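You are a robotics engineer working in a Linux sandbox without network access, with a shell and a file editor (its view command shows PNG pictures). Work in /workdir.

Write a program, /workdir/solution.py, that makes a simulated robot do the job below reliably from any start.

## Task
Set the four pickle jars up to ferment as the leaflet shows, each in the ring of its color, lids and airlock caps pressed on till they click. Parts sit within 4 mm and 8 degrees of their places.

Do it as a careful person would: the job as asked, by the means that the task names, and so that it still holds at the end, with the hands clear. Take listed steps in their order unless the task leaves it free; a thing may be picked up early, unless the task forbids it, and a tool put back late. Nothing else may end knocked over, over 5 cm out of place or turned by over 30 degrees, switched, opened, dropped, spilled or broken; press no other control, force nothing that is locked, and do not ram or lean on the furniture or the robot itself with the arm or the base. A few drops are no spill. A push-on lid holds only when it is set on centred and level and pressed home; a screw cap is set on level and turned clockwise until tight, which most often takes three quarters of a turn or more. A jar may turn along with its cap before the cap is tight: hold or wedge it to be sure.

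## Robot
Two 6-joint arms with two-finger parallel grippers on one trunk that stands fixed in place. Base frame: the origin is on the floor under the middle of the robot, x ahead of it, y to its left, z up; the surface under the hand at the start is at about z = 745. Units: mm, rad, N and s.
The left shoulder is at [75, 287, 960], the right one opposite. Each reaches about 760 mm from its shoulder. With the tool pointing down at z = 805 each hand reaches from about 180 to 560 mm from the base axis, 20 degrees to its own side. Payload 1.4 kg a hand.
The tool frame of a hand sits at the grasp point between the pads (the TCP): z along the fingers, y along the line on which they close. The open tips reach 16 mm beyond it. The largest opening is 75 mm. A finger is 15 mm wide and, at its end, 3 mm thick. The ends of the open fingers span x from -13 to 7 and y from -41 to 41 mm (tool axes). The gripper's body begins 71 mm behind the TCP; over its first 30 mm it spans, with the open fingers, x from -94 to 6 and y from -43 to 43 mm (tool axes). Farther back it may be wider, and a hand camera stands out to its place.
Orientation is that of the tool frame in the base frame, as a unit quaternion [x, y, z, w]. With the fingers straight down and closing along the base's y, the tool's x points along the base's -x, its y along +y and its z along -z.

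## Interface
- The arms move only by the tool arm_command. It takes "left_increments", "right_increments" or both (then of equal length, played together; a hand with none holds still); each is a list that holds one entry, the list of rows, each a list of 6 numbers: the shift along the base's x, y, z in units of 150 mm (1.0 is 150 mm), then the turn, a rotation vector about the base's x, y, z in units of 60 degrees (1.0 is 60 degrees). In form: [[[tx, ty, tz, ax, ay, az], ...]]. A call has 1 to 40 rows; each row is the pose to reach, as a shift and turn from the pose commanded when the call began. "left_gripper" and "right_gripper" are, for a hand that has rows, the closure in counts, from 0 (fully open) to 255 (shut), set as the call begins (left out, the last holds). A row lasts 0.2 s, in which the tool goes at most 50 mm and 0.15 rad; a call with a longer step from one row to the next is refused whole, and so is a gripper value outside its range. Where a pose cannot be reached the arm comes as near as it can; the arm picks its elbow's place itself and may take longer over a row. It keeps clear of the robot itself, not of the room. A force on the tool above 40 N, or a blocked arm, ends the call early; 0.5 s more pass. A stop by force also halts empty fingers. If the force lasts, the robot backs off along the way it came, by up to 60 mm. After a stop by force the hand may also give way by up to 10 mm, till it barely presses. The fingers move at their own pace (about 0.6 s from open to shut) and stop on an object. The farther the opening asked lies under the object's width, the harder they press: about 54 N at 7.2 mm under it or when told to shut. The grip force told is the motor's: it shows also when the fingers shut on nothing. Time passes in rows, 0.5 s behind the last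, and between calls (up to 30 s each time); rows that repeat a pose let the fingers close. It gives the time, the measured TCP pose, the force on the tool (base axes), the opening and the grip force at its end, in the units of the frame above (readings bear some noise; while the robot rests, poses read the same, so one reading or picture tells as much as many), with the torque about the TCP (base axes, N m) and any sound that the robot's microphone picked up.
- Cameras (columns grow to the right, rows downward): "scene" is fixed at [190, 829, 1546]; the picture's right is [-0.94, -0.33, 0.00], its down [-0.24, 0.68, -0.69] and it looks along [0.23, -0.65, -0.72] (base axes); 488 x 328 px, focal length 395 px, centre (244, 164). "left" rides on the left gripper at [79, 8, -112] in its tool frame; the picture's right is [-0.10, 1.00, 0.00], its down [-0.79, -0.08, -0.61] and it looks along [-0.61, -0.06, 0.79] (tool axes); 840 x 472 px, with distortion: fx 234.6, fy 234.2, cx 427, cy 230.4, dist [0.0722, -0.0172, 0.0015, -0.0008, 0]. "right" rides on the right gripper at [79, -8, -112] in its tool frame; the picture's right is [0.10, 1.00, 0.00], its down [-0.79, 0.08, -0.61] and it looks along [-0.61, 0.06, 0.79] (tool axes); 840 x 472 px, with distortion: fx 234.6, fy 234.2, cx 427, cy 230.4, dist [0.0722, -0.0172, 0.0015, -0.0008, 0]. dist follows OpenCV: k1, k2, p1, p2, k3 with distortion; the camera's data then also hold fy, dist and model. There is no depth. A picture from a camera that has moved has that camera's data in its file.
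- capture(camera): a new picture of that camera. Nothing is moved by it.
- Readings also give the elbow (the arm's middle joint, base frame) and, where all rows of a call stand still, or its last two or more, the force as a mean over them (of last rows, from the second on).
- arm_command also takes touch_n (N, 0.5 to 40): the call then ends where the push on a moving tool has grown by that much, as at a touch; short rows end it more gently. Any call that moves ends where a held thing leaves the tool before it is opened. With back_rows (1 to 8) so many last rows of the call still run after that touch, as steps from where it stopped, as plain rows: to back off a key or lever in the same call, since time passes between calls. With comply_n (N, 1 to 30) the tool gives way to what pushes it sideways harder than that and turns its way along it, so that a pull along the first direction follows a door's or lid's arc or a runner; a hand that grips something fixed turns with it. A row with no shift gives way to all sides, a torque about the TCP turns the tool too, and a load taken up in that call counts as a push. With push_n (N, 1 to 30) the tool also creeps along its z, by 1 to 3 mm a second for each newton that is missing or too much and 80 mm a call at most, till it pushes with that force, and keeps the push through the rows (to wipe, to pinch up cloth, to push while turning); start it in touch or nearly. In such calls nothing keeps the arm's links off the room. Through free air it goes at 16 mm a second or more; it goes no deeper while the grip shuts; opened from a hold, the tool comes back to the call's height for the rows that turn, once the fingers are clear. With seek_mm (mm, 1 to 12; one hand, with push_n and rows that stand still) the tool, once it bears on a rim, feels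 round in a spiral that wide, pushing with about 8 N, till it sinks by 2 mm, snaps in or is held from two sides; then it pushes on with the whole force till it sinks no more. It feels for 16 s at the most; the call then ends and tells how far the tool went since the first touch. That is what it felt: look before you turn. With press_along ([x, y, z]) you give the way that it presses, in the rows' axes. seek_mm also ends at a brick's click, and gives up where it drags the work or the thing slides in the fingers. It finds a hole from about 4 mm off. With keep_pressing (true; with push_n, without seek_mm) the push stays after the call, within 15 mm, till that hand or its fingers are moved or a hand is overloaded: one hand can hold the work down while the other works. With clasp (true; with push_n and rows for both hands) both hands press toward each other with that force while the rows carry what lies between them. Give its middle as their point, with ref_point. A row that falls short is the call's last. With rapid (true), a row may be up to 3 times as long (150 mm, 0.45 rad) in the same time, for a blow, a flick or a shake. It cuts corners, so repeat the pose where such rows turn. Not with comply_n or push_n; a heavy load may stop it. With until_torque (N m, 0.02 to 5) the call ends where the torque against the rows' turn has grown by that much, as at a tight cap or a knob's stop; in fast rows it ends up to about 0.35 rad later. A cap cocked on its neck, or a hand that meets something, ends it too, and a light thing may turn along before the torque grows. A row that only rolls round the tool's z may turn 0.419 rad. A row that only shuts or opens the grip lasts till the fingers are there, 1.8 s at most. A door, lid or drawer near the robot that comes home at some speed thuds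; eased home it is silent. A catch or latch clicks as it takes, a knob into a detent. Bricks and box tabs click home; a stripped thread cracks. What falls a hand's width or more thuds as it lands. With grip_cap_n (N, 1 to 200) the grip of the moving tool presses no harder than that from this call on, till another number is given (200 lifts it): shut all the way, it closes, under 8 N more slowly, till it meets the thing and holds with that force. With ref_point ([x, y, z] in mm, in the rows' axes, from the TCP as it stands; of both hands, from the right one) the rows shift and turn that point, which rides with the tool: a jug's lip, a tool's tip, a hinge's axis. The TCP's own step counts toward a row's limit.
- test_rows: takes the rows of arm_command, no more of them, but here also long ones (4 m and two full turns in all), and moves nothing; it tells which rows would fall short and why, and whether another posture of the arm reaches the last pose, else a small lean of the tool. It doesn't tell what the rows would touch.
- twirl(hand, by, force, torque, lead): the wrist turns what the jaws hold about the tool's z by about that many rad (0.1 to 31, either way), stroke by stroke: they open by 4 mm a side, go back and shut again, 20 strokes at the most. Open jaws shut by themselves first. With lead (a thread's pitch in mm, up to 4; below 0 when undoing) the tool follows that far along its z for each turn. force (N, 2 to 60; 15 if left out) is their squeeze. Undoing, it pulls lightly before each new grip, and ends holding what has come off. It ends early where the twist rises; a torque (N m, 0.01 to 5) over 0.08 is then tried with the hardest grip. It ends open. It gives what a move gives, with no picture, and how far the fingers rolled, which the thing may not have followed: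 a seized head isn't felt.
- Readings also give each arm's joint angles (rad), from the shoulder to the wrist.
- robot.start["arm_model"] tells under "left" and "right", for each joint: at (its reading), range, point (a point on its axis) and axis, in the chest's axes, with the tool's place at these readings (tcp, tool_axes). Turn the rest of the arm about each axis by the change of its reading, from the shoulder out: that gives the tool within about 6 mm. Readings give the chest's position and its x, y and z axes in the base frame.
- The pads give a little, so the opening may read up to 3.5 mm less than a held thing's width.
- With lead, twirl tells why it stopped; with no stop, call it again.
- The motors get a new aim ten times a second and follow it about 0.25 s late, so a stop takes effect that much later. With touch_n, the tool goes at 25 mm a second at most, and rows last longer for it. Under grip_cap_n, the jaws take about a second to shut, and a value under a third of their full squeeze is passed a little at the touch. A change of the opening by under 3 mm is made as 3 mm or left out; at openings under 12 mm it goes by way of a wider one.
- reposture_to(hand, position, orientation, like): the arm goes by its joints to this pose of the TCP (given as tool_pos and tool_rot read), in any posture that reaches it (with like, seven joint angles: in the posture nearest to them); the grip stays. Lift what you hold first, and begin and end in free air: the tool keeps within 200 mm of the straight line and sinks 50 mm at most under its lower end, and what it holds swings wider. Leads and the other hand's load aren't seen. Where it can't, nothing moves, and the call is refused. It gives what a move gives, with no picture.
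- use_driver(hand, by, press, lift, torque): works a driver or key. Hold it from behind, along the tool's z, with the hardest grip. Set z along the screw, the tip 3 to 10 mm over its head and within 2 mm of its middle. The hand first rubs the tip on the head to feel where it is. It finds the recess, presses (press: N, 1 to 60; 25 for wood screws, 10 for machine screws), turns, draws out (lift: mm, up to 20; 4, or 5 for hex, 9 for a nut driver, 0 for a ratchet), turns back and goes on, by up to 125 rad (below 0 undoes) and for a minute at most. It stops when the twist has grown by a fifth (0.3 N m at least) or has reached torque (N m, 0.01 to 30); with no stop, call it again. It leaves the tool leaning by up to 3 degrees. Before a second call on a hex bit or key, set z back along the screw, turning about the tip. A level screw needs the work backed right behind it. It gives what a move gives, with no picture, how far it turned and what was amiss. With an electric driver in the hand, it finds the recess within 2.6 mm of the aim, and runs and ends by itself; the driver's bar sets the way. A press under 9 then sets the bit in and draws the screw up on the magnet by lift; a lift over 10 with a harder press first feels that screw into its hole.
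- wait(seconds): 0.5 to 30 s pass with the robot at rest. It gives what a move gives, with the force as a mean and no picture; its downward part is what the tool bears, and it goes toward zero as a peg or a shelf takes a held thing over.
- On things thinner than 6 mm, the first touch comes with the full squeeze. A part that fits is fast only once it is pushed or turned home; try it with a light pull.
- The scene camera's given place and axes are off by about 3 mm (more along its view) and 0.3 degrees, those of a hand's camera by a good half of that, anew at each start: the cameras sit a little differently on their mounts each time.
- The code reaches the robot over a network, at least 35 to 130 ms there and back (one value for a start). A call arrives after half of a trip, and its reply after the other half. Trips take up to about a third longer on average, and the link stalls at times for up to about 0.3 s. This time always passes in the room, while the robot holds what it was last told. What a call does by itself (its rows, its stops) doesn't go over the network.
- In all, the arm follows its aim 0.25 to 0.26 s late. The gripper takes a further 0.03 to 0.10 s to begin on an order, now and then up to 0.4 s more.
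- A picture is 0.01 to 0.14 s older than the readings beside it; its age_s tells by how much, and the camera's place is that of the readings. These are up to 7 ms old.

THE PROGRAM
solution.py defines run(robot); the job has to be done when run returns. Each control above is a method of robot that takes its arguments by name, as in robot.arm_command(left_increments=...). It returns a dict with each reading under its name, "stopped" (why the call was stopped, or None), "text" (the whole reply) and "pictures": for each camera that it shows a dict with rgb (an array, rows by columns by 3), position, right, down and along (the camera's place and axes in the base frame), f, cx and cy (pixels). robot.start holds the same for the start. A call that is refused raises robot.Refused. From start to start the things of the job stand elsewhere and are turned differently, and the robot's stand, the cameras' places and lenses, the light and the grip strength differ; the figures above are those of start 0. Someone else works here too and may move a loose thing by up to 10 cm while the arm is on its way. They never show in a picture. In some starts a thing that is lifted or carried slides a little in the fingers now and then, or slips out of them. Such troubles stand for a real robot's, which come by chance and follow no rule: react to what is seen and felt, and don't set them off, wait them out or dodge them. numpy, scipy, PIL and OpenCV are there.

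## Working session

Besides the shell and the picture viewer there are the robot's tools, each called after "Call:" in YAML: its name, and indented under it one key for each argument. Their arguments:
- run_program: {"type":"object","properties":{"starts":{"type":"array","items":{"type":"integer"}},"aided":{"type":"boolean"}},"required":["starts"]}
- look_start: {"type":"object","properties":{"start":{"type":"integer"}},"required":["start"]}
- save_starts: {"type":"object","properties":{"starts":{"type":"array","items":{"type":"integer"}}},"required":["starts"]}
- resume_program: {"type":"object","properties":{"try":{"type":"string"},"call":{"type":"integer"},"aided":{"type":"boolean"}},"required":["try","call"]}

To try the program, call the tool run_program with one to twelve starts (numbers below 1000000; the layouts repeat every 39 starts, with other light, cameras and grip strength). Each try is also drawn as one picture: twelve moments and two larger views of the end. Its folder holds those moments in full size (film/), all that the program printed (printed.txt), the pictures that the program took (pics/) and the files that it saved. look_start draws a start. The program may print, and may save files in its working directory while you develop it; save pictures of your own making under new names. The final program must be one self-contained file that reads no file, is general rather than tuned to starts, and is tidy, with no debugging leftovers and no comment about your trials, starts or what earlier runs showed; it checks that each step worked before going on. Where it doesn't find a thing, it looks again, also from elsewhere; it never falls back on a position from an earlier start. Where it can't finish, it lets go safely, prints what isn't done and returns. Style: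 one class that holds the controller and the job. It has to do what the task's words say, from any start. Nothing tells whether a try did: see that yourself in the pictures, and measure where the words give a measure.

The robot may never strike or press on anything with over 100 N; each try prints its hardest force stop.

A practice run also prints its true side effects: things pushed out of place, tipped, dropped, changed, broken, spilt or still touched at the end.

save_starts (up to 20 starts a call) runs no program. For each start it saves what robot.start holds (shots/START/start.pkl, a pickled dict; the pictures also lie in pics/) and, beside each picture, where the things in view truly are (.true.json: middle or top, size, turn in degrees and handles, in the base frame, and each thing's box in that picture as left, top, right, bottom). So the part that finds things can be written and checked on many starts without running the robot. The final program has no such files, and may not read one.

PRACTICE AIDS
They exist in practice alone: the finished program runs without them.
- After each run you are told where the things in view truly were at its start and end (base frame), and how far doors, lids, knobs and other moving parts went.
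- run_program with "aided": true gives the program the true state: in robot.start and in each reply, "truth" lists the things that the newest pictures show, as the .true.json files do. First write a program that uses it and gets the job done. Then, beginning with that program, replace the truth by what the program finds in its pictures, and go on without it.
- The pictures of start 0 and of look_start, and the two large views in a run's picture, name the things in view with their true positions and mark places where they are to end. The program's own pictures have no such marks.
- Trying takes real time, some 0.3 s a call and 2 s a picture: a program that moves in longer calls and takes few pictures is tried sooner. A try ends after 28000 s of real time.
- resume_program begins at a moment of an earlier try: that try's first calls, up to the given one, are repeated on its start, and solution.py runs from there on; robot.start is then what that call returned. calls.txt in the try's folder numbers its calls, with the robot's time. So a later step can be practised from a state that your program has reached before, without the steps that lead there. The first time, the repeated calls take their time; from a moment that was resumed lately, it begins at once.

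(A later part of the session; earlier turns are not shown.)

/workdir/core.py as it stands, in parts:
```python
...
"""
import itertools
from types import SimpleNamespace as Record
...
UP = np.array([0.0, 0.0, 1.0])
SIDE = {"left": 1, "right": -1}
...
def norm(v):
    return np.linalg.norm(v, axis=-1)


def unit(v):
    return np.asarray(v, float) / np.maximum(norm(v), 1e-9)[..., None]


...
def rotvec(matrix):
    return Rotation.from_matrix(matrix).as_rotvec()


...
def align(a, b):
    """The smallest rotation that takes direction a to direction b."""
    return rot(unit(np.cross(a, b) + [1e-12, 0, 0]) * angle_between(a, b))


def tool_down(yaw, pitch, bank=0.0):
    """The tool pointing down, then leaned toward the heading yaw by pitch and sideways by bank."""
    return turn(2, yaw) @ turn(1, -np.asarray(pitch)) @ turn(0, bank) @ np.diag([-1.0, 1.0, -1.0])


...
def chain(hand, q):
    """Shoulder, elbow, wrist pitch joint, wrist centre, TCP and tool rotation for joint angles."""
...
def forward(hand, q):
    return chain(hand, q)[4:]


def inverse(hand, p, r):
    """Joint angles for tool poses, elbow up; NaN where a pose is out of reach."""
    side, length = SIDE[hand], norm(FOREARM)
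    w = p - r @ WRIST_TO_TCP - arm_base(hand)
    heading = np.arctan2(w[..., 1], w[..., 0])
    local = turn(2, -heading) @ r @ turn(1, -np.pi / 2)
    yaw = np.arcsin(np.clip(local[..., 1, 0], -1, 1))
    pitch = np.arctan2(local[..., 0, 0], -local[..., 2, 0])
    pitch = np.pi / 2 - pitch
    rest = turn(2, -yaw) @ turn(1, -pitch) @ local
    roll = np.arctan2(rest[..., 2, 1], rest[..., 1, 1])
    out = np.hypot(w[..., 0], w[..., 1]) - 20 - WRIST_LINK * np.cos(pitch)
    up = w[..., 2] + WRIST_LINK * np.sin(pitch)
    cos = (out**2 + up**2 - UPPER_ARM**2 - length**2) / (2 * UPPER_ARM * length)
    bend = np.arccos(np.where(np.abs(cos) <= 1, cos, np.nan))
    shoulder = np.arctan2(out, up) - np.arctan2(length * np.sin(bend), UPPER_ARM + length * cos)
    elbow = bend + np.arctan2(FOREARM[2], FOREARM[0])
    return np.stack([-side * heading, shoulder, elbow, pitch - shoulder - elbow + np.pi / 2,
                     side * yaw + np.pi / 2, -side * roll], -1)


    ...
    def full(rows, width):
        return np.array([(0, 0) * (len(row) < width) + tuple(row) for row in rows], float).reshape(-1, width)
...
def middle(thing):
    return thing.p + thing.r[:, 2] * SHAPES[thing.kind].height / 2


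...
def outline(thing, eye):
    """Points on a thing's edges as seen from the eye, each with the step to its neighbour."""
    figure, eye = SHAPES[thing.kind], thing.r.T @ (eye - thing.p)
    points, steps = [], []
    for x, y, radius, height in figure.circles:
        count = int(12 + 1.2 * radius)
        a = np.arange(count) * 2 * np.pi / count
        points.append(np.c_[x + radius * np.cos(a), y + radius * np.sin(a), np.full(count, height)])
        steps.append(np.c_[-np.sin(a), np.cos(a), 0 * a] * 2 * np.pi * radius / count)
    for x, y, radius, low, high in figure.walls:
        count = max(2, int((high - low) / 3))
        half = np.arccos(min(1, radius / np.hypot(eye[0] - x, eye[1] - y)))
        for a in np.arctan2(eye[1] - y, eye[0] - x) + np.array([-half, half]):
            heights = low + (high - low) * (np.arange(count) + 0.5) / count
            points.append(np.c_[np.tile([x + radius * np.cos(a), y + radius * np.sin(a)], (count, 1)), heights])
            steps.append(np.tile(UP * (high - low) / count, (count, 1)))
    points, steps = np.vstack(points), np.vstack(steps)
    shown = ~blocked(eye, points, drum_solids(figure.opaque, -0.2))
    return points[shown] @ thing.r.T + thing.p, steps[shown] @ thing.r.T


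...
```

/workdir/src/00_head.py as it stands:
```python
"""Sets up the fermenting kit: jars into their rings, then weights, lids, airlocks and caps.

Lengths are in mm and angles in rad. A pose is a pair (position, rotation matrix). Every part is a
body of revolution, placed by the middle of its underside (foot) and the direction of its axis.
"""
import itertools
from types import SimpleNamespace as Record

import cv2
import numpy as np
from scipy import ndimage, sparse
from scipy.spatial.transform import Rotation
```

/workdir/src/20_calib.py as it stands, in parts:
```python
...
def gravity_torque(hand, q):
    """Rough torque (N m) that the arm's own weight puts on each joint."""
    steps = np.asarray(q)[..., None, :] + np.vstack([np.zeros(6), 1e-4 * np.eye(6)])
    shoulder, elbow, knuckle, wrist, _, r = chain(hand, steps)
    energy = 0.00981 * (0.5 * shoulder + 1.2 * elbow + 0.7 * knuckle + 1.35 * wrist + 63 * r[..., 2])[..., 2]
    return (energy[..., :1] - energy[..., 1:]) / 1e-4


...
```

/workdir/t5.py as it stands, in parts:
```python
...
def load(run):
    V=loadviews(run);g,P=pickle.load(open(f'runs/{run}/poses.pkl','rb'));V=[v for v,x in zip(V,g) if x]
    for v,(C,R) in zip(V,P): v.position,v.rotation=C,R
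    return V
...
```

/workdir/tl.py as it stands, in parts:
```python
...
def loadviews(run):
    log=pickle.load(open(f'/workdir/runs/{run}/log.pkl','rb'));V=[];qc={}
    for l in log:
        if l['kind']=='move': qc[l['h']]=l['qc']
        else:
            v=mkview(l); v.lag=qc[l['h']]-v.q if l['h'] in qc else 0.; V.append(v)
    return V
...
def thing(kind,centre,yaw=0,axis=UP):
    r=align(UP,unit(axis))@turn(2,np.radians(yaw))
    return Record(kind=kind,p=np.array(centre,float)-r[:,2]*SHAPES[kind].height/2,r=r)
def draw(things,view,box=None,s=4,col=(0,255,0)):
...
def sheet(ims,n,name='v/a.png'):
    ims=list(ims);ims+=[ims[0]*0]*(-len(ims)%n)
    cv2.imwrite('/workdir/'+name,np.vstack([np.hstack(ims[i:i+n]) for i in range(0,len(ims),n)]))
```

View /workdir/v/a.png

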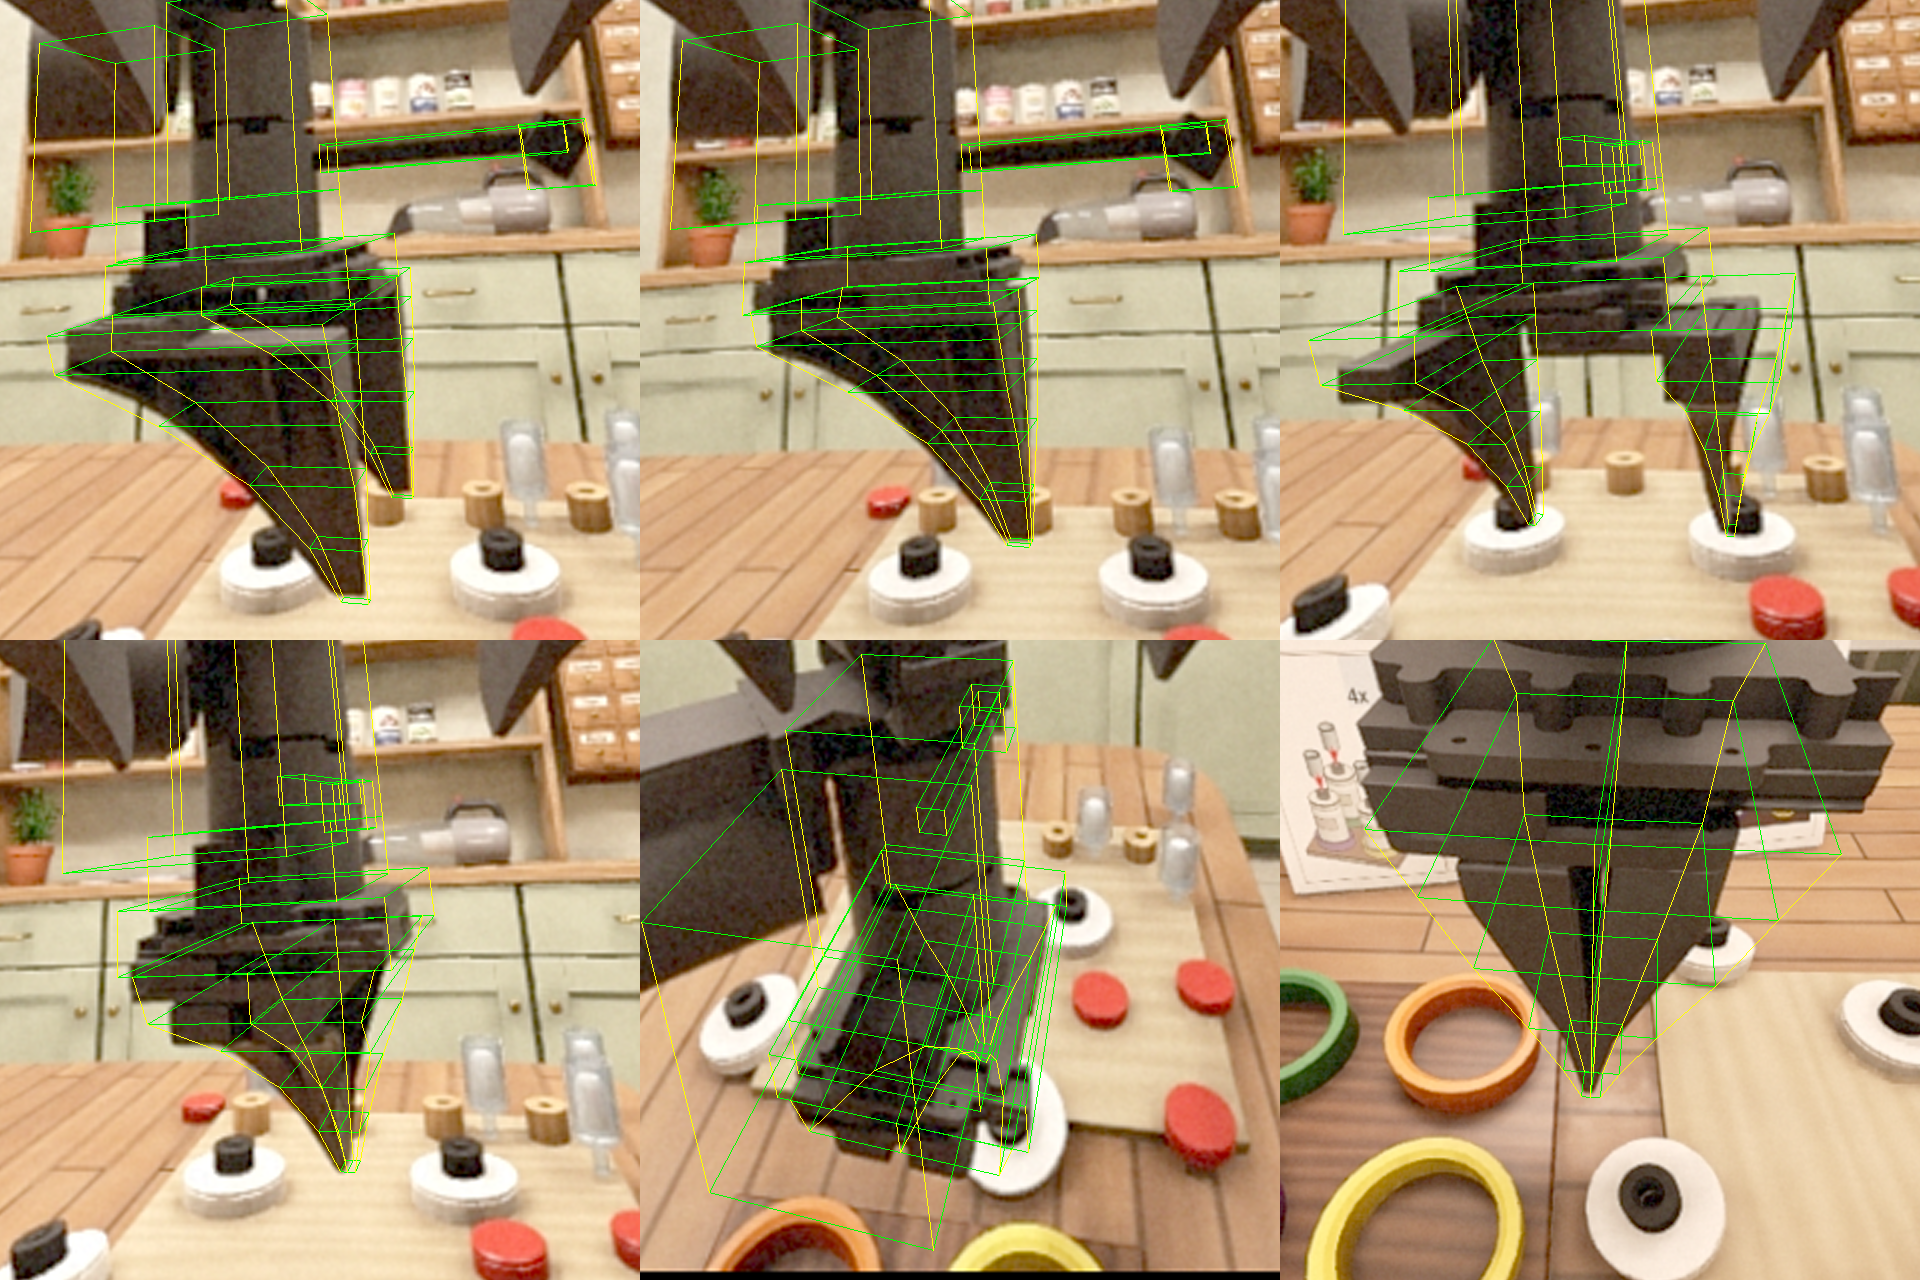

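```bash
cd /workdir && export OMP_NUM_THREADS=1
cat > an5.py <<'E'
from tl import *
for run in ('005_start18','005_start25'):
    log=pickle.load(open(f'runs/{run}/log.pkl','rb'))
    for h in SIDE:
        M=[l for l in log if l['kind']=='move' and l['h']==h]
        qc=np.array([l['qc'] for l in M]);q=np.array([np.delete(l['r'][h+'_joint angles'],2) for l in M])
        d=np.diff(qc,axis=0);lag=(qc-q)[1:];g=gravity_torque(h,q[1:])
        o=[]
        for j in range(6):
            k=np.abs(d[:,j])>.06;s=np.sign(d[k,j]);gg=g[k,j]
            A=np.c_[s,np.ones(k.sum())];x=np.linalg.lstsq(A,lag[k,j]*1e3,rcond=None)[0];r1=(lag[k,j]*1e3-A@x).std()
            A2=np.c_[s,s*np.abs(gg),gg,np.ones(k.sum()),d[k,j]];x2=np.linalg.lstsq(A2,lag[k,j]*1e3,rcond=None)[0];r2=(lag[k,j]*1e3-A2@x2).std()
            print(run,h,j,k.sum(),'f,b',x,'res %.1f'%r1,'| s,s|g|,g,1,d',x2,'res %.1f'%r2,'g %.1f..%.1f'%(gg.min(),gg.max()))
E
python3 an5.py
```

```text
005_start18 left 0 34 f,b [ 2.72 -0.86] res 4.6 | s,s|g|,g,1,d [ 4.46  0.    0.   -0.5  -3.07] res 4.5 g 0.0..0.0
005_start18 left 1 34 f,b [18.85 -1.02] res 6.8 | s,s|g|,g,1,d [ 1.36  2.63 -0.52 -2.85 -0.54] res 3.7 g 0.1..11.1
005_start18 left 2 34 f,b [18.05 -2.09] res 7.2 | s,s|g|,g,1,d [-10.01   3.67  11.75 -67.91  11.48] res 6.4 g 5.2..6.0
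005_start18 left 3 34 f,b [20.88  1.3 ] res 7.3 | s,s|g|,g,1,d [15.36  1.02  2.01  0.39 17.23] res 6.8 g 0.1..0.9
005_start18 left 4 30 f,b [17.49  0.28] res 5.3 | s,s|g|,g,1,d [11.97 35.51 -1.21  0.17  8.52] res 4.2 g -0.2..0.2
005_start18 left 5 34 f,b [17.86 -0.22] res 6.1 | s,s|g|,g,1,d [15.35  0.    0.   -0.12  4.92] res 5.9 g 0.0..0.0
005_start18 right 0 34 f,b [ 4.26 -1.59] res 3.9 | s,s|g|,g,1,d [ 6.73  0.    0.   -1.73 -3.31] res 3.7 g 0.0..0.0
005_start18 right 1 33 f,b [20.38  0.05] res 6.5 | s,s|g|,g,1,d [12.1   1.86 -0.71  1.68 -8.86] res 4.4 g 2.6..12.3
005_start18 right 2 36 f,b [15.77 -2.02] res 7.2 | s,s|g|,g,1,d [29.12 -2.31 -3.71 17.65 -2.2 ] res 7.1 g 4.4..6.0
005_start18 right 3 35 f,b [15.04 -1.52] res 5.4 | s,s|g|,g,1,d [10.1   7.42  7.61 -4.    7.88] res 4.8 g 0.0..0.9
005_start18 right 4 30 f,b [15.64 -0.73] res 4.0 | s,s|g|,g,1,d [ 11.95  -2.36 -18.85  -0.26  12.14] res 3.3 g -0.2..0.3
005_start18 right 5 35 f,b [18.16 -0.09] res 4.5 | s,s|g|,g,1,d [15.17  0.    0.   -0.34  5.81] res 4.1 g 0.0..0.0
005_start25 left 0 34 f,b [ 5.79 -2.69] res 6.0 | s,s|g|,g,1,d [ 9.98  0.    0.   -1.85 -7.38] res 5.5 g 0.0..0.0
005_start25 left 1 34 f,b [17.69  0.65] res 6.2 | s,s|g|,g,1,d [14.5   1.19 -1.14  6.4  -5.55] res 4.2 g 0.1..11.1
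005_start25 left 2 34 f,b [17.09 -2.74] res 7.1 | s,s|g|,g,1,d [-5.97  3.88 -4.63 23.19  2.48] res 6.9 g 5.2..6.0
005_start25 left 3 34 f,b [19.27  1.69] res 7.9 | s,s|g|,g,1,d [13.04  3.79 15.7  -6.97 20.59] res 6.5 g 0.0..0.9
005_start25 left 4 30 f,b [15.94  0.01] res 4.5 | s,s|g|,g,1,d [12.84 22.99 22.35  0.33  9.52] res 4.1 g -0.2..0.2
005_start25 left 5 34 f,b [16.39 -1.16] res 6.1 | s,s|g|,g,1,d [13.43  0.    0.   -1.05  5.78] res 5.9 g 0.0..0.0
005_start25 right 0 34 f,b [ 3.83 -1.77] res 5.5 | s,s|g|,g,1,d [ 6.99  0.    0.   -1.95 -4.24] res 5.2 g 0.0..0.0
005_start25 right 1 33 f,b [21.18  0.42] res 7.6 | s,s|g|,g,1,d [  8.56   2.27   1.1  -12.52 -13.36] res 5.5 g 2.6..12.3
005_start25 right 2 36 f,b [18.82 -5.07] res 9.1 | s,s|g|,g,1,d [30.54 -2.6   0.43 -7.79  3.33] res 9.0 g 4.4..6.0
005_start25 right 3 35 f,b [16.94  2.16] res 6.7 | s,s|g|,g,1,d [12.04  1.34  8.13 -1.33 16.02] res 6.0 g 0.0..0.9
005_start25 right 4 30 f,b [14.51  0.78] res 3.8 | s,s|g|,g,1,d [ 11.08  -9.78 -21.96   1.19  12.52] res 3.0 g -0.2..0.3
005_start25 right 5 35 f,b [15.23 -0.97] res 5.3 | s,s|g|,g,1,d [10.53  0.    0.   -1.36  9.13] res 4.4 g 0.0..0.0
```

```bash
cd /workdir && cat > solution.py <<'E'
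import sys; sys.path.insert(0,'/workdir')
from core import *
import pickle,time
np.set_printoptions(precision=1,suppress=True,linewidth=200)
F0=np.array([.006,.008,.018,.016,.013,.013]);F1=np.array([0,.002,0,0,0,0])
class C:
    def __init__(s,robot):
        s.robot=robot;s.r=robot.start;s.aim={h:s.q(h) for h in SIDE};s.log=[]
    def q(s,h): return np.delete(s.r[h+'_joint angles'],2)
    def send(s,h,aims,**k):
        out=[];last=s.aim[h]
        for a in aims:
            (p0,r0),(p1,r1)=forward(h,last),forward(h,a)
            n=int(max(norm(p1-p0)/42,norm(rotvec(r1@r0.T))/.125))+1
            out+=[last+(a-last)*(i+1)/n for i in range(n)];last=a
        for i in range(0,len(out),40):
            p0,r0=forward(h,s.aim[h]);p,r=forward(h,np.array(out[i:i+40]))
            s.r=s.robot.arm_command(**{h+'_increments':[np.hstack([(p-p0)/150,rotvec(r@r0.T)/(np.pi/3)]).tolist()]},**k);s.aim[h]=out[i:i+40][-1]
            s.log.append((h,s.aim[h],s.r))
            if s.r['stopped']: print(s.r['stopped'])
def run(robot):
    c=C(robot);rng=np.random.default_rng(0);h='right'
    for P,yaw,pitch in (([450,-20,940],.6,.4),([520,60,940],.75,.8)):
        P=np.array(P,float);R=tool_down(yaw,pitch)
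        c.send(h,[inverse(h,P+[0,0,30],R)])
        for name,n,hold,up in (('fast',3,0,25),('mid',7,0,25),('slow',14,0,25),('midhold',7,3,25),('ease',8,0,25)):
            E=[];t=time.time()
            for k in range(7):
                T=P+np.r_[rng.normal(size=2)*2,0]
                u=np.linspace(1,0,n+1)
                if name=='ease': u=u**2
                Q=inverse(h,T+u[:,None]*[0,0,up],np.tile(R,(n+1,1,1)))
                d=Q[-1]-Q[0];s=np.where(np.abs(d)>.01,np.sign(d),1);f=F0+F1*np.abs(gravity_torque(h,Q[-1]))
                extra=s*np.maximum(.025-np.abs(d),0)
                Q=Q-extra*u[:,None]
                c.send(h,[Q[0]-s*f]*3+list(Q+s*f)+[Q[-1]+s*f]*hold)
                E.append(np.r_[np.array(c.r[h+'_tool_pos'])-T,(c.q(h)-Q[-1])*s*1e3])
            E=np.array(E);print(name,'mean',E.mean(0),'std',E.std(0),'%.1f'%((time.time()-t)/7))
        print('d',d*1e3)
    pickle.dump(c.log,open('log.pkl','wb'))
E
```

```text
(no output)
```

Call:
run_program:
  starts: [25]
  aided: true

```text
start 25: the program crashed; ended at 0 s after 1 calls; force stops 0; side effects: none; picture: runs/009_start25/film.png
truly, at the start (base frame, mm): fermenting caddy middle [440.0, 50.0, 762.0], turned -90.0 degrees; cucumber pickle jar middle [530.0, 365.0, 804.0], turned -64.0 degrees; pickling weight middle [389.0, 318.0, 768.0], turned 66.0 degrees; airlock middle [274.0, -402.0, 775.0], turned -16.0 degrees; carrot pickle jar middle [388.0, 430.0, 804.0], turned -29.0 degrees; pickling weight middle [386.0, 229.0, 768.0], turned 5.0 degrees; airlock middle [528.0, -381.0, 775.0], turned -1.0 degrees; cabbage pickle jar middle [512.0, 483.0, 804.0], turned 18.0 degrees; pickling weight middle [297.0, 363.0, 768.0], turned 75.0 degrees; airlock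 middle [354.0, -329.0, 785.0], turned -163.0 degrees; lemon pickle jar middle [555.0, 279.0, 804.0], turned -99.0 degrees; pickling weight middle [321.0, 288.0, 768.0], turned 177.0 degrees; airlock middle [292.0, -281.0, 785.0], turned 9.0 degrees; fermenting lid middle [577.0, -143.0, 764.0], turned -153.0 degrees; airlock cap middle [306.0, -107.0, 761.0], turned 60.0 degrees; fermenting lid middle [510.0, -240.0, 768.0], turned -90.0 degrees
truly, at the end (base frame, mm): fermenting caddy middle [440.0, 50.0, 762.0], turned -90.0 degrees; cucumber pickle jar middle [530.0, 365.0, 804.0], turned -64.0 degrees; pickling weight middle [389.0, 318.0, 768.0], turned 66.0 degrees; airlock middle [274.0, -402.0, 775.0], turned -16.0 degrees; carrot pickle jar middle [388.0, 430.0, 804.0], turned -29.0 degrees; pickling weight middle [386.0, 229.0, 768.0], turned 5.0 degrees; airlock middle [528.0, -381.0, 775.0], turned -1.0 degrees; cabbage pickle jar middle [512.0, 483.0, 804.0], turned 18.0 degrees; pickling weight middle [297.0, 363.0, 768.0], turned 75.0 degrees; airlock middle [354.0, -329.0, 785.0], turned -163.0 degrees; lemon pickle jar middle [555.0, 279.0, 804.0], turned -99.0 degrees; pickling weight middle [321.0, 288.0, 768.0], turned 177.0 degrees; airlock middle [292.0, -281.0, 785.0], turned 9.0 degrees; fermenting lid middle [577.0, -143.0, 764.0], turned -153.0 degrees; airlock cap middle [306.0, -107.0, 761.0], turned 60.0 degrees; fermenting lid middle [510.0, -240.0, 768.0], turned -90.0 degrees
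Traceback (most recent call last):
  File "solution.py", line 25, in run
    c.send(h,[inverse(h,P+[0,0,30],R)])
    ~~~~~~^^^^^^^^^^^^^^^^^^^^^^^^^^^^^
  File "solution.py", line 18, in send
    s.r=s.robot.arm_command(**{h+'_increments':[np.hstack([(p-p0)/150,rotvec(r@r0.T)/(np.pi/3)]).tolist()]},**k);s.aim[h]=out[i:i+40][-1]
        ~~~~~~~~~~~~~~~~~~~^^^^^^^^^^^^^^^^^^^^^^^^^^^^^^^^^^^^^^^^^^^^^^^^^^^^^^^^^^^^^^^^^^^^^^^^^^^^^^^^^^^^^
Refused: row 11 steps farther than a row can; nothing moved
```

```bash
cd /workdir && python3 - <<'E'
s=open('solution.py').read()
s=s.replace('''            (p0,r0),(p1,r1)=forward(h,last),forward(h,a)
            n=int(max(norm(p1-p0)/42,norm(rotvec(r1@r0.T))/.125))+1
''','''            for n in range(1,200):
                p,r=forward(h,np.linspace(last,a,n+1))
                if norm(np.diff(p,axis=0)).max()<46 and norm(rotvec(r[1:]@r[:-1].transpose(0,2,1))).max()<.14: break
''')
open('solution.py','w').write(s)
from core import *
q=np.random.default_rng(0).uniform([-1,-.5,.6,-1,.3,-2],[1,1,2,1,2.8,2],(200,6))
for h in SIDE:
    e=np.abs(inverse(h,*forward(h,q))-q).max(1);print((e>1e-6).sum(),q[e>1e-6][:3],inverse(h,*forward(h,q))[e>1e-6][:3])
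E
```

```text
5 [[ 0.27392337 -0.09531993  0.65736293 -0.96694473  2.3331756   1.65102231]
 [ 0.14136957 -0.35923227  1.1479326  -0.85251797  1.49041741 -0.28584157]
 [ 0.90027002 -0.45420189  0.69255436 -0.94436819  1.9648616  -1.11906924]] [[ 0.27392337 -0.09531993  0.65736293  5.31624058  2.3331756   1.65102231]
 [ 0.14136957 -0.35923227  1.1479326   5.43066733  1.49041741 -0.28584157]
 [-2.24132263 -0.12401253  0.81078395  0.0192443   1.17673106  2.02252342]]
5 [[ 0.27392337 -0.09531993  0.65736293 -0.96694473  2.3331756   1.65102231]
 [ 0.14136957 -0.35923227  1.1479326  -0.85251797  1.49041741 -0.28584157]
 [ 0.90027002 -0.45420189  0.69255436 -0.94436819  1.9648616  -1.11906924]] [[ 0.27392337 -0.09531993  0.65736293  5.31624058  2.3331756   1.65102231]
 [ 0.14136957 -0.35923227  1.1479326   5.43066733  1.49041741 -0.28584157]
 [-2.24132263 -0.12401253  0.81078395  0.0192443   1.17673106  2.02252342]]
```

Call:
run_program:
  starts: [25]
  aided: true

```text
start 25: the program ran to its end; ended at 230 s after 72 calls; force stops 0; side effects: none; picture: runs/010_start25/film.png
truly, at the start (base frame, mm): fermenting caddy middle [440.0, 50.0, 762.0], turned -90.0 degrees; cucumber pickle jar middle [530.0, 365.0, 804.0], turned -64.0 degrees; pickling weight middle [389.0, 318.0, 768.0], turned 66.0 degrees; airlock middle [274.0, -402.0, 775.0], turned -16.0 degrees; carrot pickle jar middle [388.0, 430.0, 804.0], turned -29.0 degrees; pickling weight middle [386.0, 229.0, 768.0], turned 5.0 degrees; airlock middle [528.0, -381.0, 775.0], turned -1.0 degrees; cabbage pickle jar middle [512.0, 483.0, 804.0], turned 18.0 degrees; pickling weight middle [297.0, 363.0, 768.0], turned 75.0 degrees; airlock middle [354.0, -329.0, 785.0],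 turned -163.0 degrees; lemon pickle jar middle [555.0, 279.0, 804.0], turned -99.0 degrees; pickling weight middle [321.0, 288.0, 768.0], turned 177.0 degrees; airlock middle [292.0, -281.0, 785.0], turned 9.0 degrees; fermenting lid middle [577.0, -143.0, 764.0], turned -153.0 degrees; airlock cap middle [306.0, -107.0, 761.0], turned 60.0 degrees; fermenting lid middle [510.0, -240.0, 768.0], turned -90.0 degrees
truly, at the end (base frame, mm): fermenting caddy middle [440.0, 50.0, 762.0], turned -90.0 degrees; cucumber pickle jar middle [530.0, 365.0, 804.0], turned -64.0 degrees; pickling weight middle [389.0, 318.0, 768.0], turned 66.0 degrees; airlock middle [274.0, -402.0, 775.0], turned -16.0 degrees; carrot pickle jar middle [388.0, 430.0, 804.0], turned -29.0 degrees; pickling weight middle [386.0, 229.0, 768.0], turned 5.0 degrees; airlock middle [528.0, -381.0, 775.0], turned -1.0 degrees; cabbage pickle jar middle [512.0, 483.0, 804.0], turned 18.0 degrees; pickling weight middle [297.0, 363.0, 768.0], turned 75.0 degrees; airlock middle [354.0, -329.0, 785.0], turned -163.0 degrees; lemon pickle jar middle [555.0, 279.0, 804.0], turned -99.0 degrees; pickling weight middle [321.0, 288.0, 768.0], turned 177.0 degrees; airlock middle [292.0, -281.0, 785.0], turned 9.0 degrees; fermenting lid middle [577.0, -143.0, 764.0], turned -153.0 degrees; airlock cap middle [306.0, -107.0, 761.0], turned 60.0 degrees; fermenting lid middle [510.0, -240.0, 768.0], turned -90.0 degrees
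fast mean [-2.2 -1.4 -4.1 -0.9  3.7  4.8 -6.  -2.9  0.8] std [0.4 0.3 0.5 0.8 4.4 3.5 2.4 2.  1.5] 1.4
mid mean [-0.4 -1.5 -3.6 -3.2  4.9  5.1  0.7 -2.8  0.6] std [0.6 0.4 0.8 1.8 4.  6.3 5.9 2.3 1.2] 2.0
slow mean [ 0.1 -1.7 -3.1 -4.7  2.7  5.4  2.  -3.9  0.7] std [0.4 0.3 0.5 0.7 2.8 3.7 2.5 2.9 1.8] 2.9
midhold mean [-0.1 -1.3 -3.5 -2.5 -0.9  8.3  4.6 -0.8  1.7] std [0.3 0.6 0.7 1.4 3.7 4.2 3.9 2.4 2.5] 2.3
ease mean [ 0.  -1.8 -3.3 -4.2  3.   7.9  4.1 -2.8  0.1] std [0.3 0.5 0.5 1.5 2.6 4.4 3.6 3.2 1.5] 2.0
d [   0.    -8.1  112.5 -104.4    0.     0. ]
fast mean [-2.2 -2.7 -5.9 -2.2  3.5  6.1 -9.6 -3.1 -0.8] std [1.  0.5 0.8 1.9 2.9 5.2 3.6 2.1 2.3] 1.3
mid mean [-0.6 -2.4 -4.4 -2.7  3.4  5.7 -3.5 -0.8  0.7] std [0.5 0.2 0.2 1.6 2.6 4.7 3.2 3.1 2.1] 1.8
slow mean [-0.4 -2.5 -4.6 -3.9  2.   9.6  2.3 -2.4  1.5] std [0.3 0.4 0.6 1.2 1.6 2.5 2.5 1.9 2.3] 2.7
midhold mean [-0.5 -2.1 -4.8 -2.4  1.3 11.1  4.4 -1.3  0.3] std [0.7 0.4 1.1 0.7 1.4 3.7 3.4 1.7 1.9] 2.1
ease mean [ 0.2 -2.2 -4.1 -3.5  1.7  9.4  4.  -1.4  0.9] std [0.3 0.5 0.8 1.2 1.1 3.5 3.  2.7 1.9] 2.0
d [  0.    5.3  90.4 -95.7   0.    0. ]
```

```bash
cd /workdir && python3 - <<'E'
from tl import *
np.set_printoptions(precision=4)
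L=pickle.load(open('runs/010_start25/log.pkl','rb'))
E=[]
for h,a,r in L:
    q=np.delete(r[h+'_joint angles'],2);p,R=forward(h,q);Rt=Rotation.from_quat(r[h+'_tool_rot']).as_matrix()
    E.append(np.r_[p-r[h+'_tool_pos'],rotvec(R@Rt.T)*1e3,(inverse(h,np.array(r[h+'_tool_pos']),Rt)-q)*1e3])
E=np.array(E);print(E.mean(0),E.std(0))
print({k:v for k,v in L[5][2].items() if k not in('truth','text')});print(L[5][2]['text'])
for h,a,r in L[15:22]: print((a-np.delete(r[h+'_joint angles'],2))*1e3, r[h+'_ft_force'])
V=loadviews('008_start25');print(V[0].told)
E
```

```text
[-0.004   0.0078 -0.0012 -0.0625 -0.164   0.2236 -0.0238  0.0849 -0.1995  0.1964  0.0102  0.2395] [0.2796 0.2841 0.376  0.9435 1.3413 1.0997 0.7253 1.2142 2.1258 1.9825 1.2143 0.9111]
{'stopped': None, 'time_s': 13.6, 'left_tool_pos': [296.6, 152.6, 1011.6], 'left_tool_rot': [0.003, 1.0, -0.007, -0.003], 'left_ft_force': [0.1, -0.2, -0.3], 'left_wrist_torque': [0.0, -0.01, 0.0], 'left_grip_width': 75.0, 'left_finger_force': 0.1, 'left_joint angles': [0.476, 0.178, 0.0, 1.508, 1.454, 1.557, 0.469], 'left_elbow': [119.1, 268.9, 1220.0], 'right_tool_pos': [447.2, -24.0, 936.3], 'right_tool_rot': [-0.289, 0.938, 0.056, 0.182], 'right_ft_force': [1.5, -0.7, 2.2], 'right_wrist_torque': [-0.03, 0.1, 0.12], 'right_grip_width': 75.0, 'right_finger_force': 0.1, 'right_joint angles': [0.621, 0.623, 0.0, 1.185, 0.949, 1.58, 0.021], 'right_elbow': [200.8, -199.0, 1175.0], "right joints allow a turn about the tool's z of": [2.094, -2.094], 'chest position': [0.1, 0.1, 960.0], 'chest axes': [[1.0, 0.0, 0.0], [0.0, 1.0, 0.0], [0.0, 0.0, 1.0]], 'pictures': {}}
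time_s: 13.6
left_tool_pos: [296.6, 152.6, 1011.6]
left_tool_rot: [0.003, 1.0, -0.007, -0.003]
left_ft_force: [0.1, -0.2, -0.3]
left_wrist_torque: [0.0, -0.01, 0.0]
left_grip_width: 75.0
left_finger_force: 0.1
left_joint angles: [0.476, 0.178, 0.0, 1.508, 1.454, 1.557, 0.469]
left_elbow: [119.1, 268.9, 1220.0]
right_tool_pos: [447.2, -24.0, 936.3]
right_tool_rot: [-0.289, 0.938, 0.056, 0.182]
right_ft_force: [1.5, -0.7, 2.2]
right_wrist_torque: [-0.03, 0.1, 0.12]
right_grip_width: 75.0
right_finger_force: 0.1
right_joint angles: [0.621, 0.623, 0.0, 1.185, 0.949, 1.58, 0.021]
right_elbow: [200.8, -199.0, 1175.0]
right joints allow a turn about the tool's z of: [2.094, -2.094]
chest position: [0.1, 0.1, 960.0]
chest axes: [[1.0, 0.0, 0.0], [0.0, 1.0, 0.0], [0.0, 0.0, 1.0]]
[ 10.8351  26.8344  11.2659 -12.1552  17.856    8.7965] [1.5, -0.4, 3.7]
[ 11.7262  27.1627  10.8588 -14.1669  19.8136  12.6962] [1.8, -1.1, 3.2]
[ 11.2078  23.9643  14.6893 -14.6499  20.0011  11.1398] [1.3, -1.6, 4.0]
[  9.5899  22.835   16.7075 -15.5286  13.3712  12.6494] [1.6, -0.7, 4.5]
[ 11.0932  25.3528  16.7992 -18.2603  19.5672  13.1131] [1.4, -0.9, 4.3]
[ 10.1625 -32.1123  12.1519 -13.7723  14.3728  15.0192] [11.0, 6.9, 3.1]
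[10.4983 27.9448  5.4908 -9.4062 13.4499 12.9345] [1.0, -1.0, 3.8]
(array([366.8, 239.1, 960.7]), array([[ 0.9816, -0.1373,  0.1325],
       [ 0.1663,  0.2744, -0.9471],
       [ 0.0937,  0.9518,  0.2922]]))
```

```bash
cd /workdir
cat > src/30_shapes.py <<'E'
# ------------------------------------------------------------------------------------ shapes
# A block is an upright prism with rounded corners and perhaps a bore: its middle x and y, half
# sides, corner radius, bore radius, low and high. Blocks take up room. Convex solids, given by
# 14 planes (outward normal and offset), hide what lies behind them. Circles (x, y, radius,
# height) and walls (blocks) show as edges in a picture. All are in the thing's own frame.


def drum(radius, low, high, bore=-1e4, at=(0, 0)):
    return (*at, 0, 0, radius, bore, low, high)


def box(x, y, z):
    return (np.mean(x), np.mean(y), np.ptp(x) / 2, np.ptp(y) / 2, 0, -1e4, min(z), max(z))


def shape(blocks, opaque=(), circles=(), walls=()):
    blocks = np.array(blocks, float)
    return Record(blocks=blocks, opaque=np.reshape(opaque, (-1, 8)), walls=np.reshape(walls, (-1, 8)),
                  circles=[(0, 0, *circle)[-4:] for circle in circles],
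                  height=blocks[:, 7].max(), radius=blocks[:, 4].max())


RING_PLACES = {"cucumber": (-48, 48), "carrot": (48, 48), "cabbage": (-48, -48), "lemon": (48, -48)}
RINGS = [drum(37, 12, 35, 31, at) for at in RING_PLACES.values()]
SHAPES = {
    "caddy": shape(RINGS + [box((-100, 100), (-100, 100), (0, 12))], RINGS,
                   [(*at, 37, 35) for at in RING_PLACES.values()], RINGS),
    "jar": shape([drum(30, 0, 66), drum(30, 66, 85, 27), drum(26.5, 85, 98, 24)], [drum(27.4, 0, 65.5)],
                 [(30, 1), (27.4, 65.5), (25, 98)], [drum(30, 2, 80), drum(26, 88, 97)]),
    "weight": shape([drum(22, 0, 8), drum(8, 8, 26)], [drum(22, 0, 8), drum(8, 8, 25.5)],
                    [(22, 0), (22, 8), (8, 25.5)], [drum(22, 0, 8), drum(8, 9, 25)]),
    "lid": shape([drum(30, 0, 13), drum(12.7, 13, 26)], [drum(30, 0, 13), drum(12.7, 13, 26)],
                 [(30, 0), (30, 13), (12.7, 13), (12.7, 26)], [drum(30, 0, 13), drum(12.7, 13, 26)]),
    "airlock": shape([drum(4, 0, 14), drum(10, 14, 20), drum(15, 20, 60)], [],
                     [(14.5, 60)], [drum(15, 21, 59), drum(4, 0, 11), drum(8.7, 26, 48)]),
    "cap": shape([drum(18, 0, 12)], [drum(18, 0, 11.7)], [(18, 0), (18, 11.7)], [drum(18, 0, 11.7)]),
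}


def thing_at(kind, p, r=np.eye(3), **more):
    """A thing of a kind, with its foot at p and its axis along the z of rotation r."""
    return Record(kind=kind, shape=SHAPES[kind], p=np.array(p, float), r=r, **more)


def obstacle(blocks, p=np.zeros(3), r=np.eye(3)):
    return Record(kind="obstacle", shape=shape(blocks), p=p, r=r)


def distance(points, thing, limit=70.0):
    """The signed distance of points from a thing, up to the limit."""
    blocks, result = thing.shape.blocks, np.full(len(points), limit)
    reach = blocks[:, 2:4] + blocks[:, 4:5]
    low = np.r_[(blocks[:, :2] - reach).min(0), blocks[:, 6].min()] - limit
    high = np.r_[(blocks[:, :2] + reach).max(0), blocks[:, 7].max()] + limit
    x, y, z = thing.r.T @ points.T - (thing.r.T @ thing.p)[:, None]
    near = np.flatnonzero((z < high[2]) & (x > low[0]) & (x < high[0]) & (y > low[1]) & (y < high[1]) & (z > low[2]))
    x, y, z = x[near], y[near], z[near]
    for at_x, at_y, half_x, half_y, radius, bore, bottom, top in blocks:
        out = corner(np.abs(x - at_x) - half_x, np.abs(y - at_y) - half_y)
        gap = corner(np.maximum(out - radius, bore - out), np.maximum(bottom - z, z - top))
        result[near] = np.minimum(result[near], gap)
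    return result


def corner(a, b):
    """The signed distance from the corner of two square faces, given the distances from each."""
    return np.sqrt(np.maximum(a, 0)**2 + np.maximum(b, 0)**2) + np.minimum(np.maximum(a, b), 0)


def rim_points(kind):
    """Points round the edges and walls of a part, in its own frame."""
    a = np.arange(10) * np.pi / 5
    return np.vstack([np.c_[radius * np.cos(a), radius * np.sin(a), np.full(10, height)]
                      for *_, radius, _, low, high in SHAPES[kind].blocks
                      for height in np.linspace(low, high, 2 + int((high - low) / 25))])


def drum_solids(drums, grow=0.0):
    around = np.arange(12) * np.pi / 6
    normals = np.c_[np.cos(around), np.sin(around)]
    planes = np.zeros((len(drums), 14, 4))
    planes[:, :12, :2] = normals
    planes[:, :12, 3] = -drums[:, :2] @ normals.T - 0.966 * drums[:, 4:5]
    planes[:, 12:, 2] = [-1, 1]
    planes[:, 12:, 3] = drums[:, 6:] * [1, -1]
    return planes - [0, 0, 0, grow]


def placed(solids, p, r):
    normals = solids[..., :3] @ r.T
    return np.concatenate([normals, solids[..., 3:] - normals @ p[:, None]], -1)


def blocked(origin, points, solids):
    """Which points are hidden from the origin by any of the solids."""
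    start = solids[..., :3] @ origin + solids[..., 3]
    rise = np.tensordot(points - origin, solids[..., :3], (1, 2))
    cross = -start / np.where(np.abs(rise) < 1e-9, 1e-9, rise)
    enter = np.where(rise <= -1e-9, cross, 0).max(-1)
    leave = np.where(rise > -1e-9, cross, 1).min(-1)
    return (enter < np.minimum(leave, 1)).any(-1)


# The hand is made of lofts: stacks of rectangles (z, x from, x to, y from, y to) in the tool frame.

FINGER = np.array([(16, -4, 4, 0, 2.5), (0, -13, 5, 0, 5.5), (-20, -31, 6, 0, 12), (-38, -56, 6, 0, 18),
                   (-52, -90, 6, 0, 24), (-71, -90, 6, 0, 27)])
CAMERA = np.array([79.0, 0.0, -112.0])


def hand_lofts(hand, opening):
    """The camera, its stalk, the gripper's neck and body, and the two fingers."""
    y, finger = 8 * SIDE[hand], FINGER + [0, 0, 0, opening / 2, opening / 2]
    return [np.array(loft, float) for loft in (
        [(-109, 74, 97, y - 10, y + 10), (-132, 74, 97, y - 10, y + 10)],
        [(-120, -16, 74, y - 6, y + 6), (-132, -16, 74, y - 6, y + 6)],
        [(-90, -98, -16, -30, 30), (-190, -74, -16, -30, 30)],
        [(-59, -94, 6, -43, 43), (-90, -94, 6, -46, 46)],
        finger, finger[:, [0, 1, 2, 4, 3]] * [1, 1, 1, -1, -1])]


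def loft_solids(lofts, grow):
    near, far = np.vstack([loft[:-1] for loft in lofts]), np.vstack([loft[1:] for loft in lofts])
    slope, sign = (far - near)[:, 1:] / (far - near)[:, :1], np.array([-1, 1, -1, 1])
    planes = np.zeros((len(near), 6, 4))
    planes[:, range(6), [0, 0, 1, 1, 2, 2]] = [*sign, 1, -1]
    planes[:, :4, 2] = -sign * slope
    planes[:, :, 3] = np.c_[-sign * (near[:, 1:] - slope * near[:, :1]), -near[:, 0], far[:, 0]] - grow
    return planes[:, np.arange(14) % 6]


@functools.cache
def hand_points(hand, opening):
    """Points on the hand's skin, closest together at the fingertips."""
    points = []
    for loft in hand_lofts(hand, opening):
        levels = [z for z in (16, 11, 6, 0, -6, -13, -20, -29, -38, -120, -155) if loft[-1, 0] < z < loft[0, 0]]
        for z in {*levels, *loft[:, 0]}:
            x0, x1, y0, y1 = (np.interp(-z, -loft[:, 0], column) for column in loft.T[1:])
            step = min(9 + (16 - z) / 4, 26)
            xs, ys = (np.linspace(a, b, 1 + int(np.ceil((b - a) / step))) for a, b in ((x0, x1), (y0, y1)))
            points += [(x, y, z) for x in xs for y in ys if x in (x0, x1) or y in (y0, y1)]
    return np.array(points)


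def links(hand, q):
    """The arm's links as rods: their ends and radii."""
    shoulder, elbow, knuckle, wrist, _, r = chain(hand, q)
    across = unit(np.cross(elbow - shoulder, knuckle - elbow))
    motor = wrist + 80 * unit(np.cross(wrist - knuckle, across))
    return [(shoulder, elbow, 45), (elbow, knuckle, 42), (knuckle, wrist, 40), (wrist, motor, 36)]


def arm_points(hand, q, opening, load):
    """Points of the arm, hand and load (tool frame) at each set of angles, and each one's radius."""
    p, r = forward(hand, q)
    skin = np.vstack([hand_points(hand, round(opening)), load])
    points, radii = [p[:, None] + skin @ r.transpose(0, 2, 1)], [np.clip(-skin[:, 2] / 25 - 0.5, 0, 4)]
    for (start, end, radius), count in zip(links(hand, q), (4, 7, 2, 2)):
        points.append(start[:, None] + (end - start)[:, None] * np.linspace(1, 0, count, endpoint=False)[:, None])
        radii.append(np.full(count, radius))
    return np.concatenate(points, 1), np.concatenate(radii)


def arm_obstacles(hand, q, opening):
    blocks = [box((min(a[1], b[1]), max(a[2], b[2])), (min(a[3], b[3]), max(a[4], b[4])), (a[0], b[0]))
              for loft in hand_lofts(hand, opening) for a, b in zip(loft, loft[1:])]
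    return [obstacle(blocks, *forward(hand, q))] + [
        obstacle([drum(radius, -radius, norm(end - start) + radius)], start, align(UP, end - start))
        for start, end, radius in links(hand, q)]


E
python3 - <<'E'
s=open('/workdir/src/00_head.py').read()
s=s.replace('import itertools','import functools\nimport itertools')
open('/workdir/src/00_head.py','w').write(s)
s=open('/workdir/src/40_fit.py').read()
s=s.replace("SHAPES[thing.kind].height","thing.shape.height").replace("figure, eye = SHAPES[thing.kind],","figure, eye = thing.shape,")
s=s.replace("for x, y, radius, low, high in figure.walls:","for x, y, _, _, radius, _, low, high in figure.walls:")
open('/workdir/src/40_fit.py','w').write(s)
s=open('/workdir/src/10_geo.py').read()
s=s.replace('''    pitch = np.arctan2(local[..., 0, 0], -local[..., 2, 0])
    pitch = np.pi / 2 - pitch
''','''    pitch = np.pi / 2 - np.arctan2(local[..., 0, 0], -local[..., 2, 0])
''')
open('/workdir/src/10_geo.py','w').write(s)
s=open('/workdir/tl.py').read()
s=s.replace("return Record(kind=kind,p=np.array(centre,float)-r[:,2]*SHAPES[kind].height/2,r=r)","return thing_at(kind,np.array(centre,float)-r[:,2]*SHAPES[kind].height/2,r)")
open('/workdir/tl.py','w').write(s)
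E
python3 build.py; python3 -c "
from core import *
print(len(hand_points('left',40)))
q=inverse('left',np.array([400,300,850.]),tool_down(0,0));print(links('left',q))"; cat t4.py; cat shots/25/*left*.true.json | head -c 700; ls shots/25 shots/25/*
```

```text
274
[(array([ 80., 300., 960.]), array([ 211.77138922,  300.        , 1188.76254279]), 45), (array([ 211.77138922,  300.        , 1188.76254279]), array([ 444. ,  300. , 1090.3]), 42), (array([ 444. ,  300. , 1090.3]), array([ 444. ,  300. , 1016.3]), 40), (array([ 444. ,  300. , 1016.3]), array([ 524. ,  300. , 1016.3]), 36)]
from t3 import *
def umeyama(A,B):
    a,b=A.mean(0),B.mean(0);U,S,Vt=np.linalg.svd((B-b).T@(A-a));D=np.diag([1,1,np.linalg.det(U@Vt)]);R=U@D@Vt
    s=(S*np.diag(D)).sum()/((A-a)**2).sum();return s,R,b-s*R@a
rng=np.random.default_rng(0)
for run,st in (('005_start25',25),('005_start18',18)):
    V=loadviews(run);err,cov,pts=pickle.load(open(f'runs/{run}/cal.pkl','rb'));setposes(V,err);prep(V)
    s=pickle.load(open(f'runs/{run}/sfm.pkl','rb'));cnt=np.bincount(s['ci'][s['e']<1],minlength=72);g=cnt>110
    k,R,t=umeyama(s['C'][g],np.array([v.position for v in V])[g]);print('scale',k)
    V=[v for v,x in zip(V,g) if x]
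    for v,C,Rc in zip(V,s['C'][g],s['R'][g]): v.position=k*R@C+t;v.rotation=R@Rc
    T=truth(st)
    things=[thing(x['name'].split()[-1],x['centre'],x['yaw']) for x in T if x['tilt']==0]
    things[0].p[2]=745
    for rep in range(2):
        A=[];B=[]
        for t0 in things:
            t=t0;vs=sorted(V,key=lambda v:norm(v.position-t.p)+1e3*(project(v,t.p)[1]<0))[:36]
            for sp in ((6,1.5) if rep==0 else (1.5,)):
                M=[m for m in (marks(t,v,3*sp) for v in vs) if m]
                t=twisted(t,search_twist(M,np.diag([sp,sp,sp,1e-3,1e-3,.002*sp]),rng))
            M=[m for m in (marks(t,v,2) for v in vs) if m];S=np.diag([2,2,2,.01,.01,.01])
            x,_=solve_marks([(m,m.slope@S) for m in M],np.zeros(6),np.zeros(6),[1,.8,.7,.7]);t=twisted(t,S@x)
            if rep: print(t.kind,len(M),middle(t)-middle(t0),np.degrees(rotvec(t.r@t0.r.T)))
            if t.kind!='airlock': A.append(middle(t));B.append(middle(t0))
        k,R,t=umeyama(np.array(A),np.array(B));print('scale',k,np.degrees(rotvec(R)),np.mean(B,0)-np.mean(A,0))
        for v in V: v.position=k*R@v.position+t;v.rotation=R@v.rotation
    pickle.dump((g,[(v.position,v.rotation) for v in V]),open(f'runs/{run}/poses.pkl','wb'))
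shots/25/start.pkl

shots/25:
pics
start.pkl

shots/25/pics:
000_left.json
000_left.png
000_left.true.json
000_right.json
000_right.png
000_right.true.json
000_scene.json
000_scene.png
000_scene.true.jsoncat: 'shots/25/*left*.true.json': No such file or directory
```

```bash
cd /workdir && python3 - <<'E'
from tl import *
ims=[cv2.resize(cv2.imread(f'shots/{i}/pics/000_right.png')[::-1,::-1][230:472,110:730],None,fx=.52,fy=.52,interpolation=cv2.INTER_AREA) for i in range(39)]
sheet(ims,6)
E
```

```text
(no output)
```

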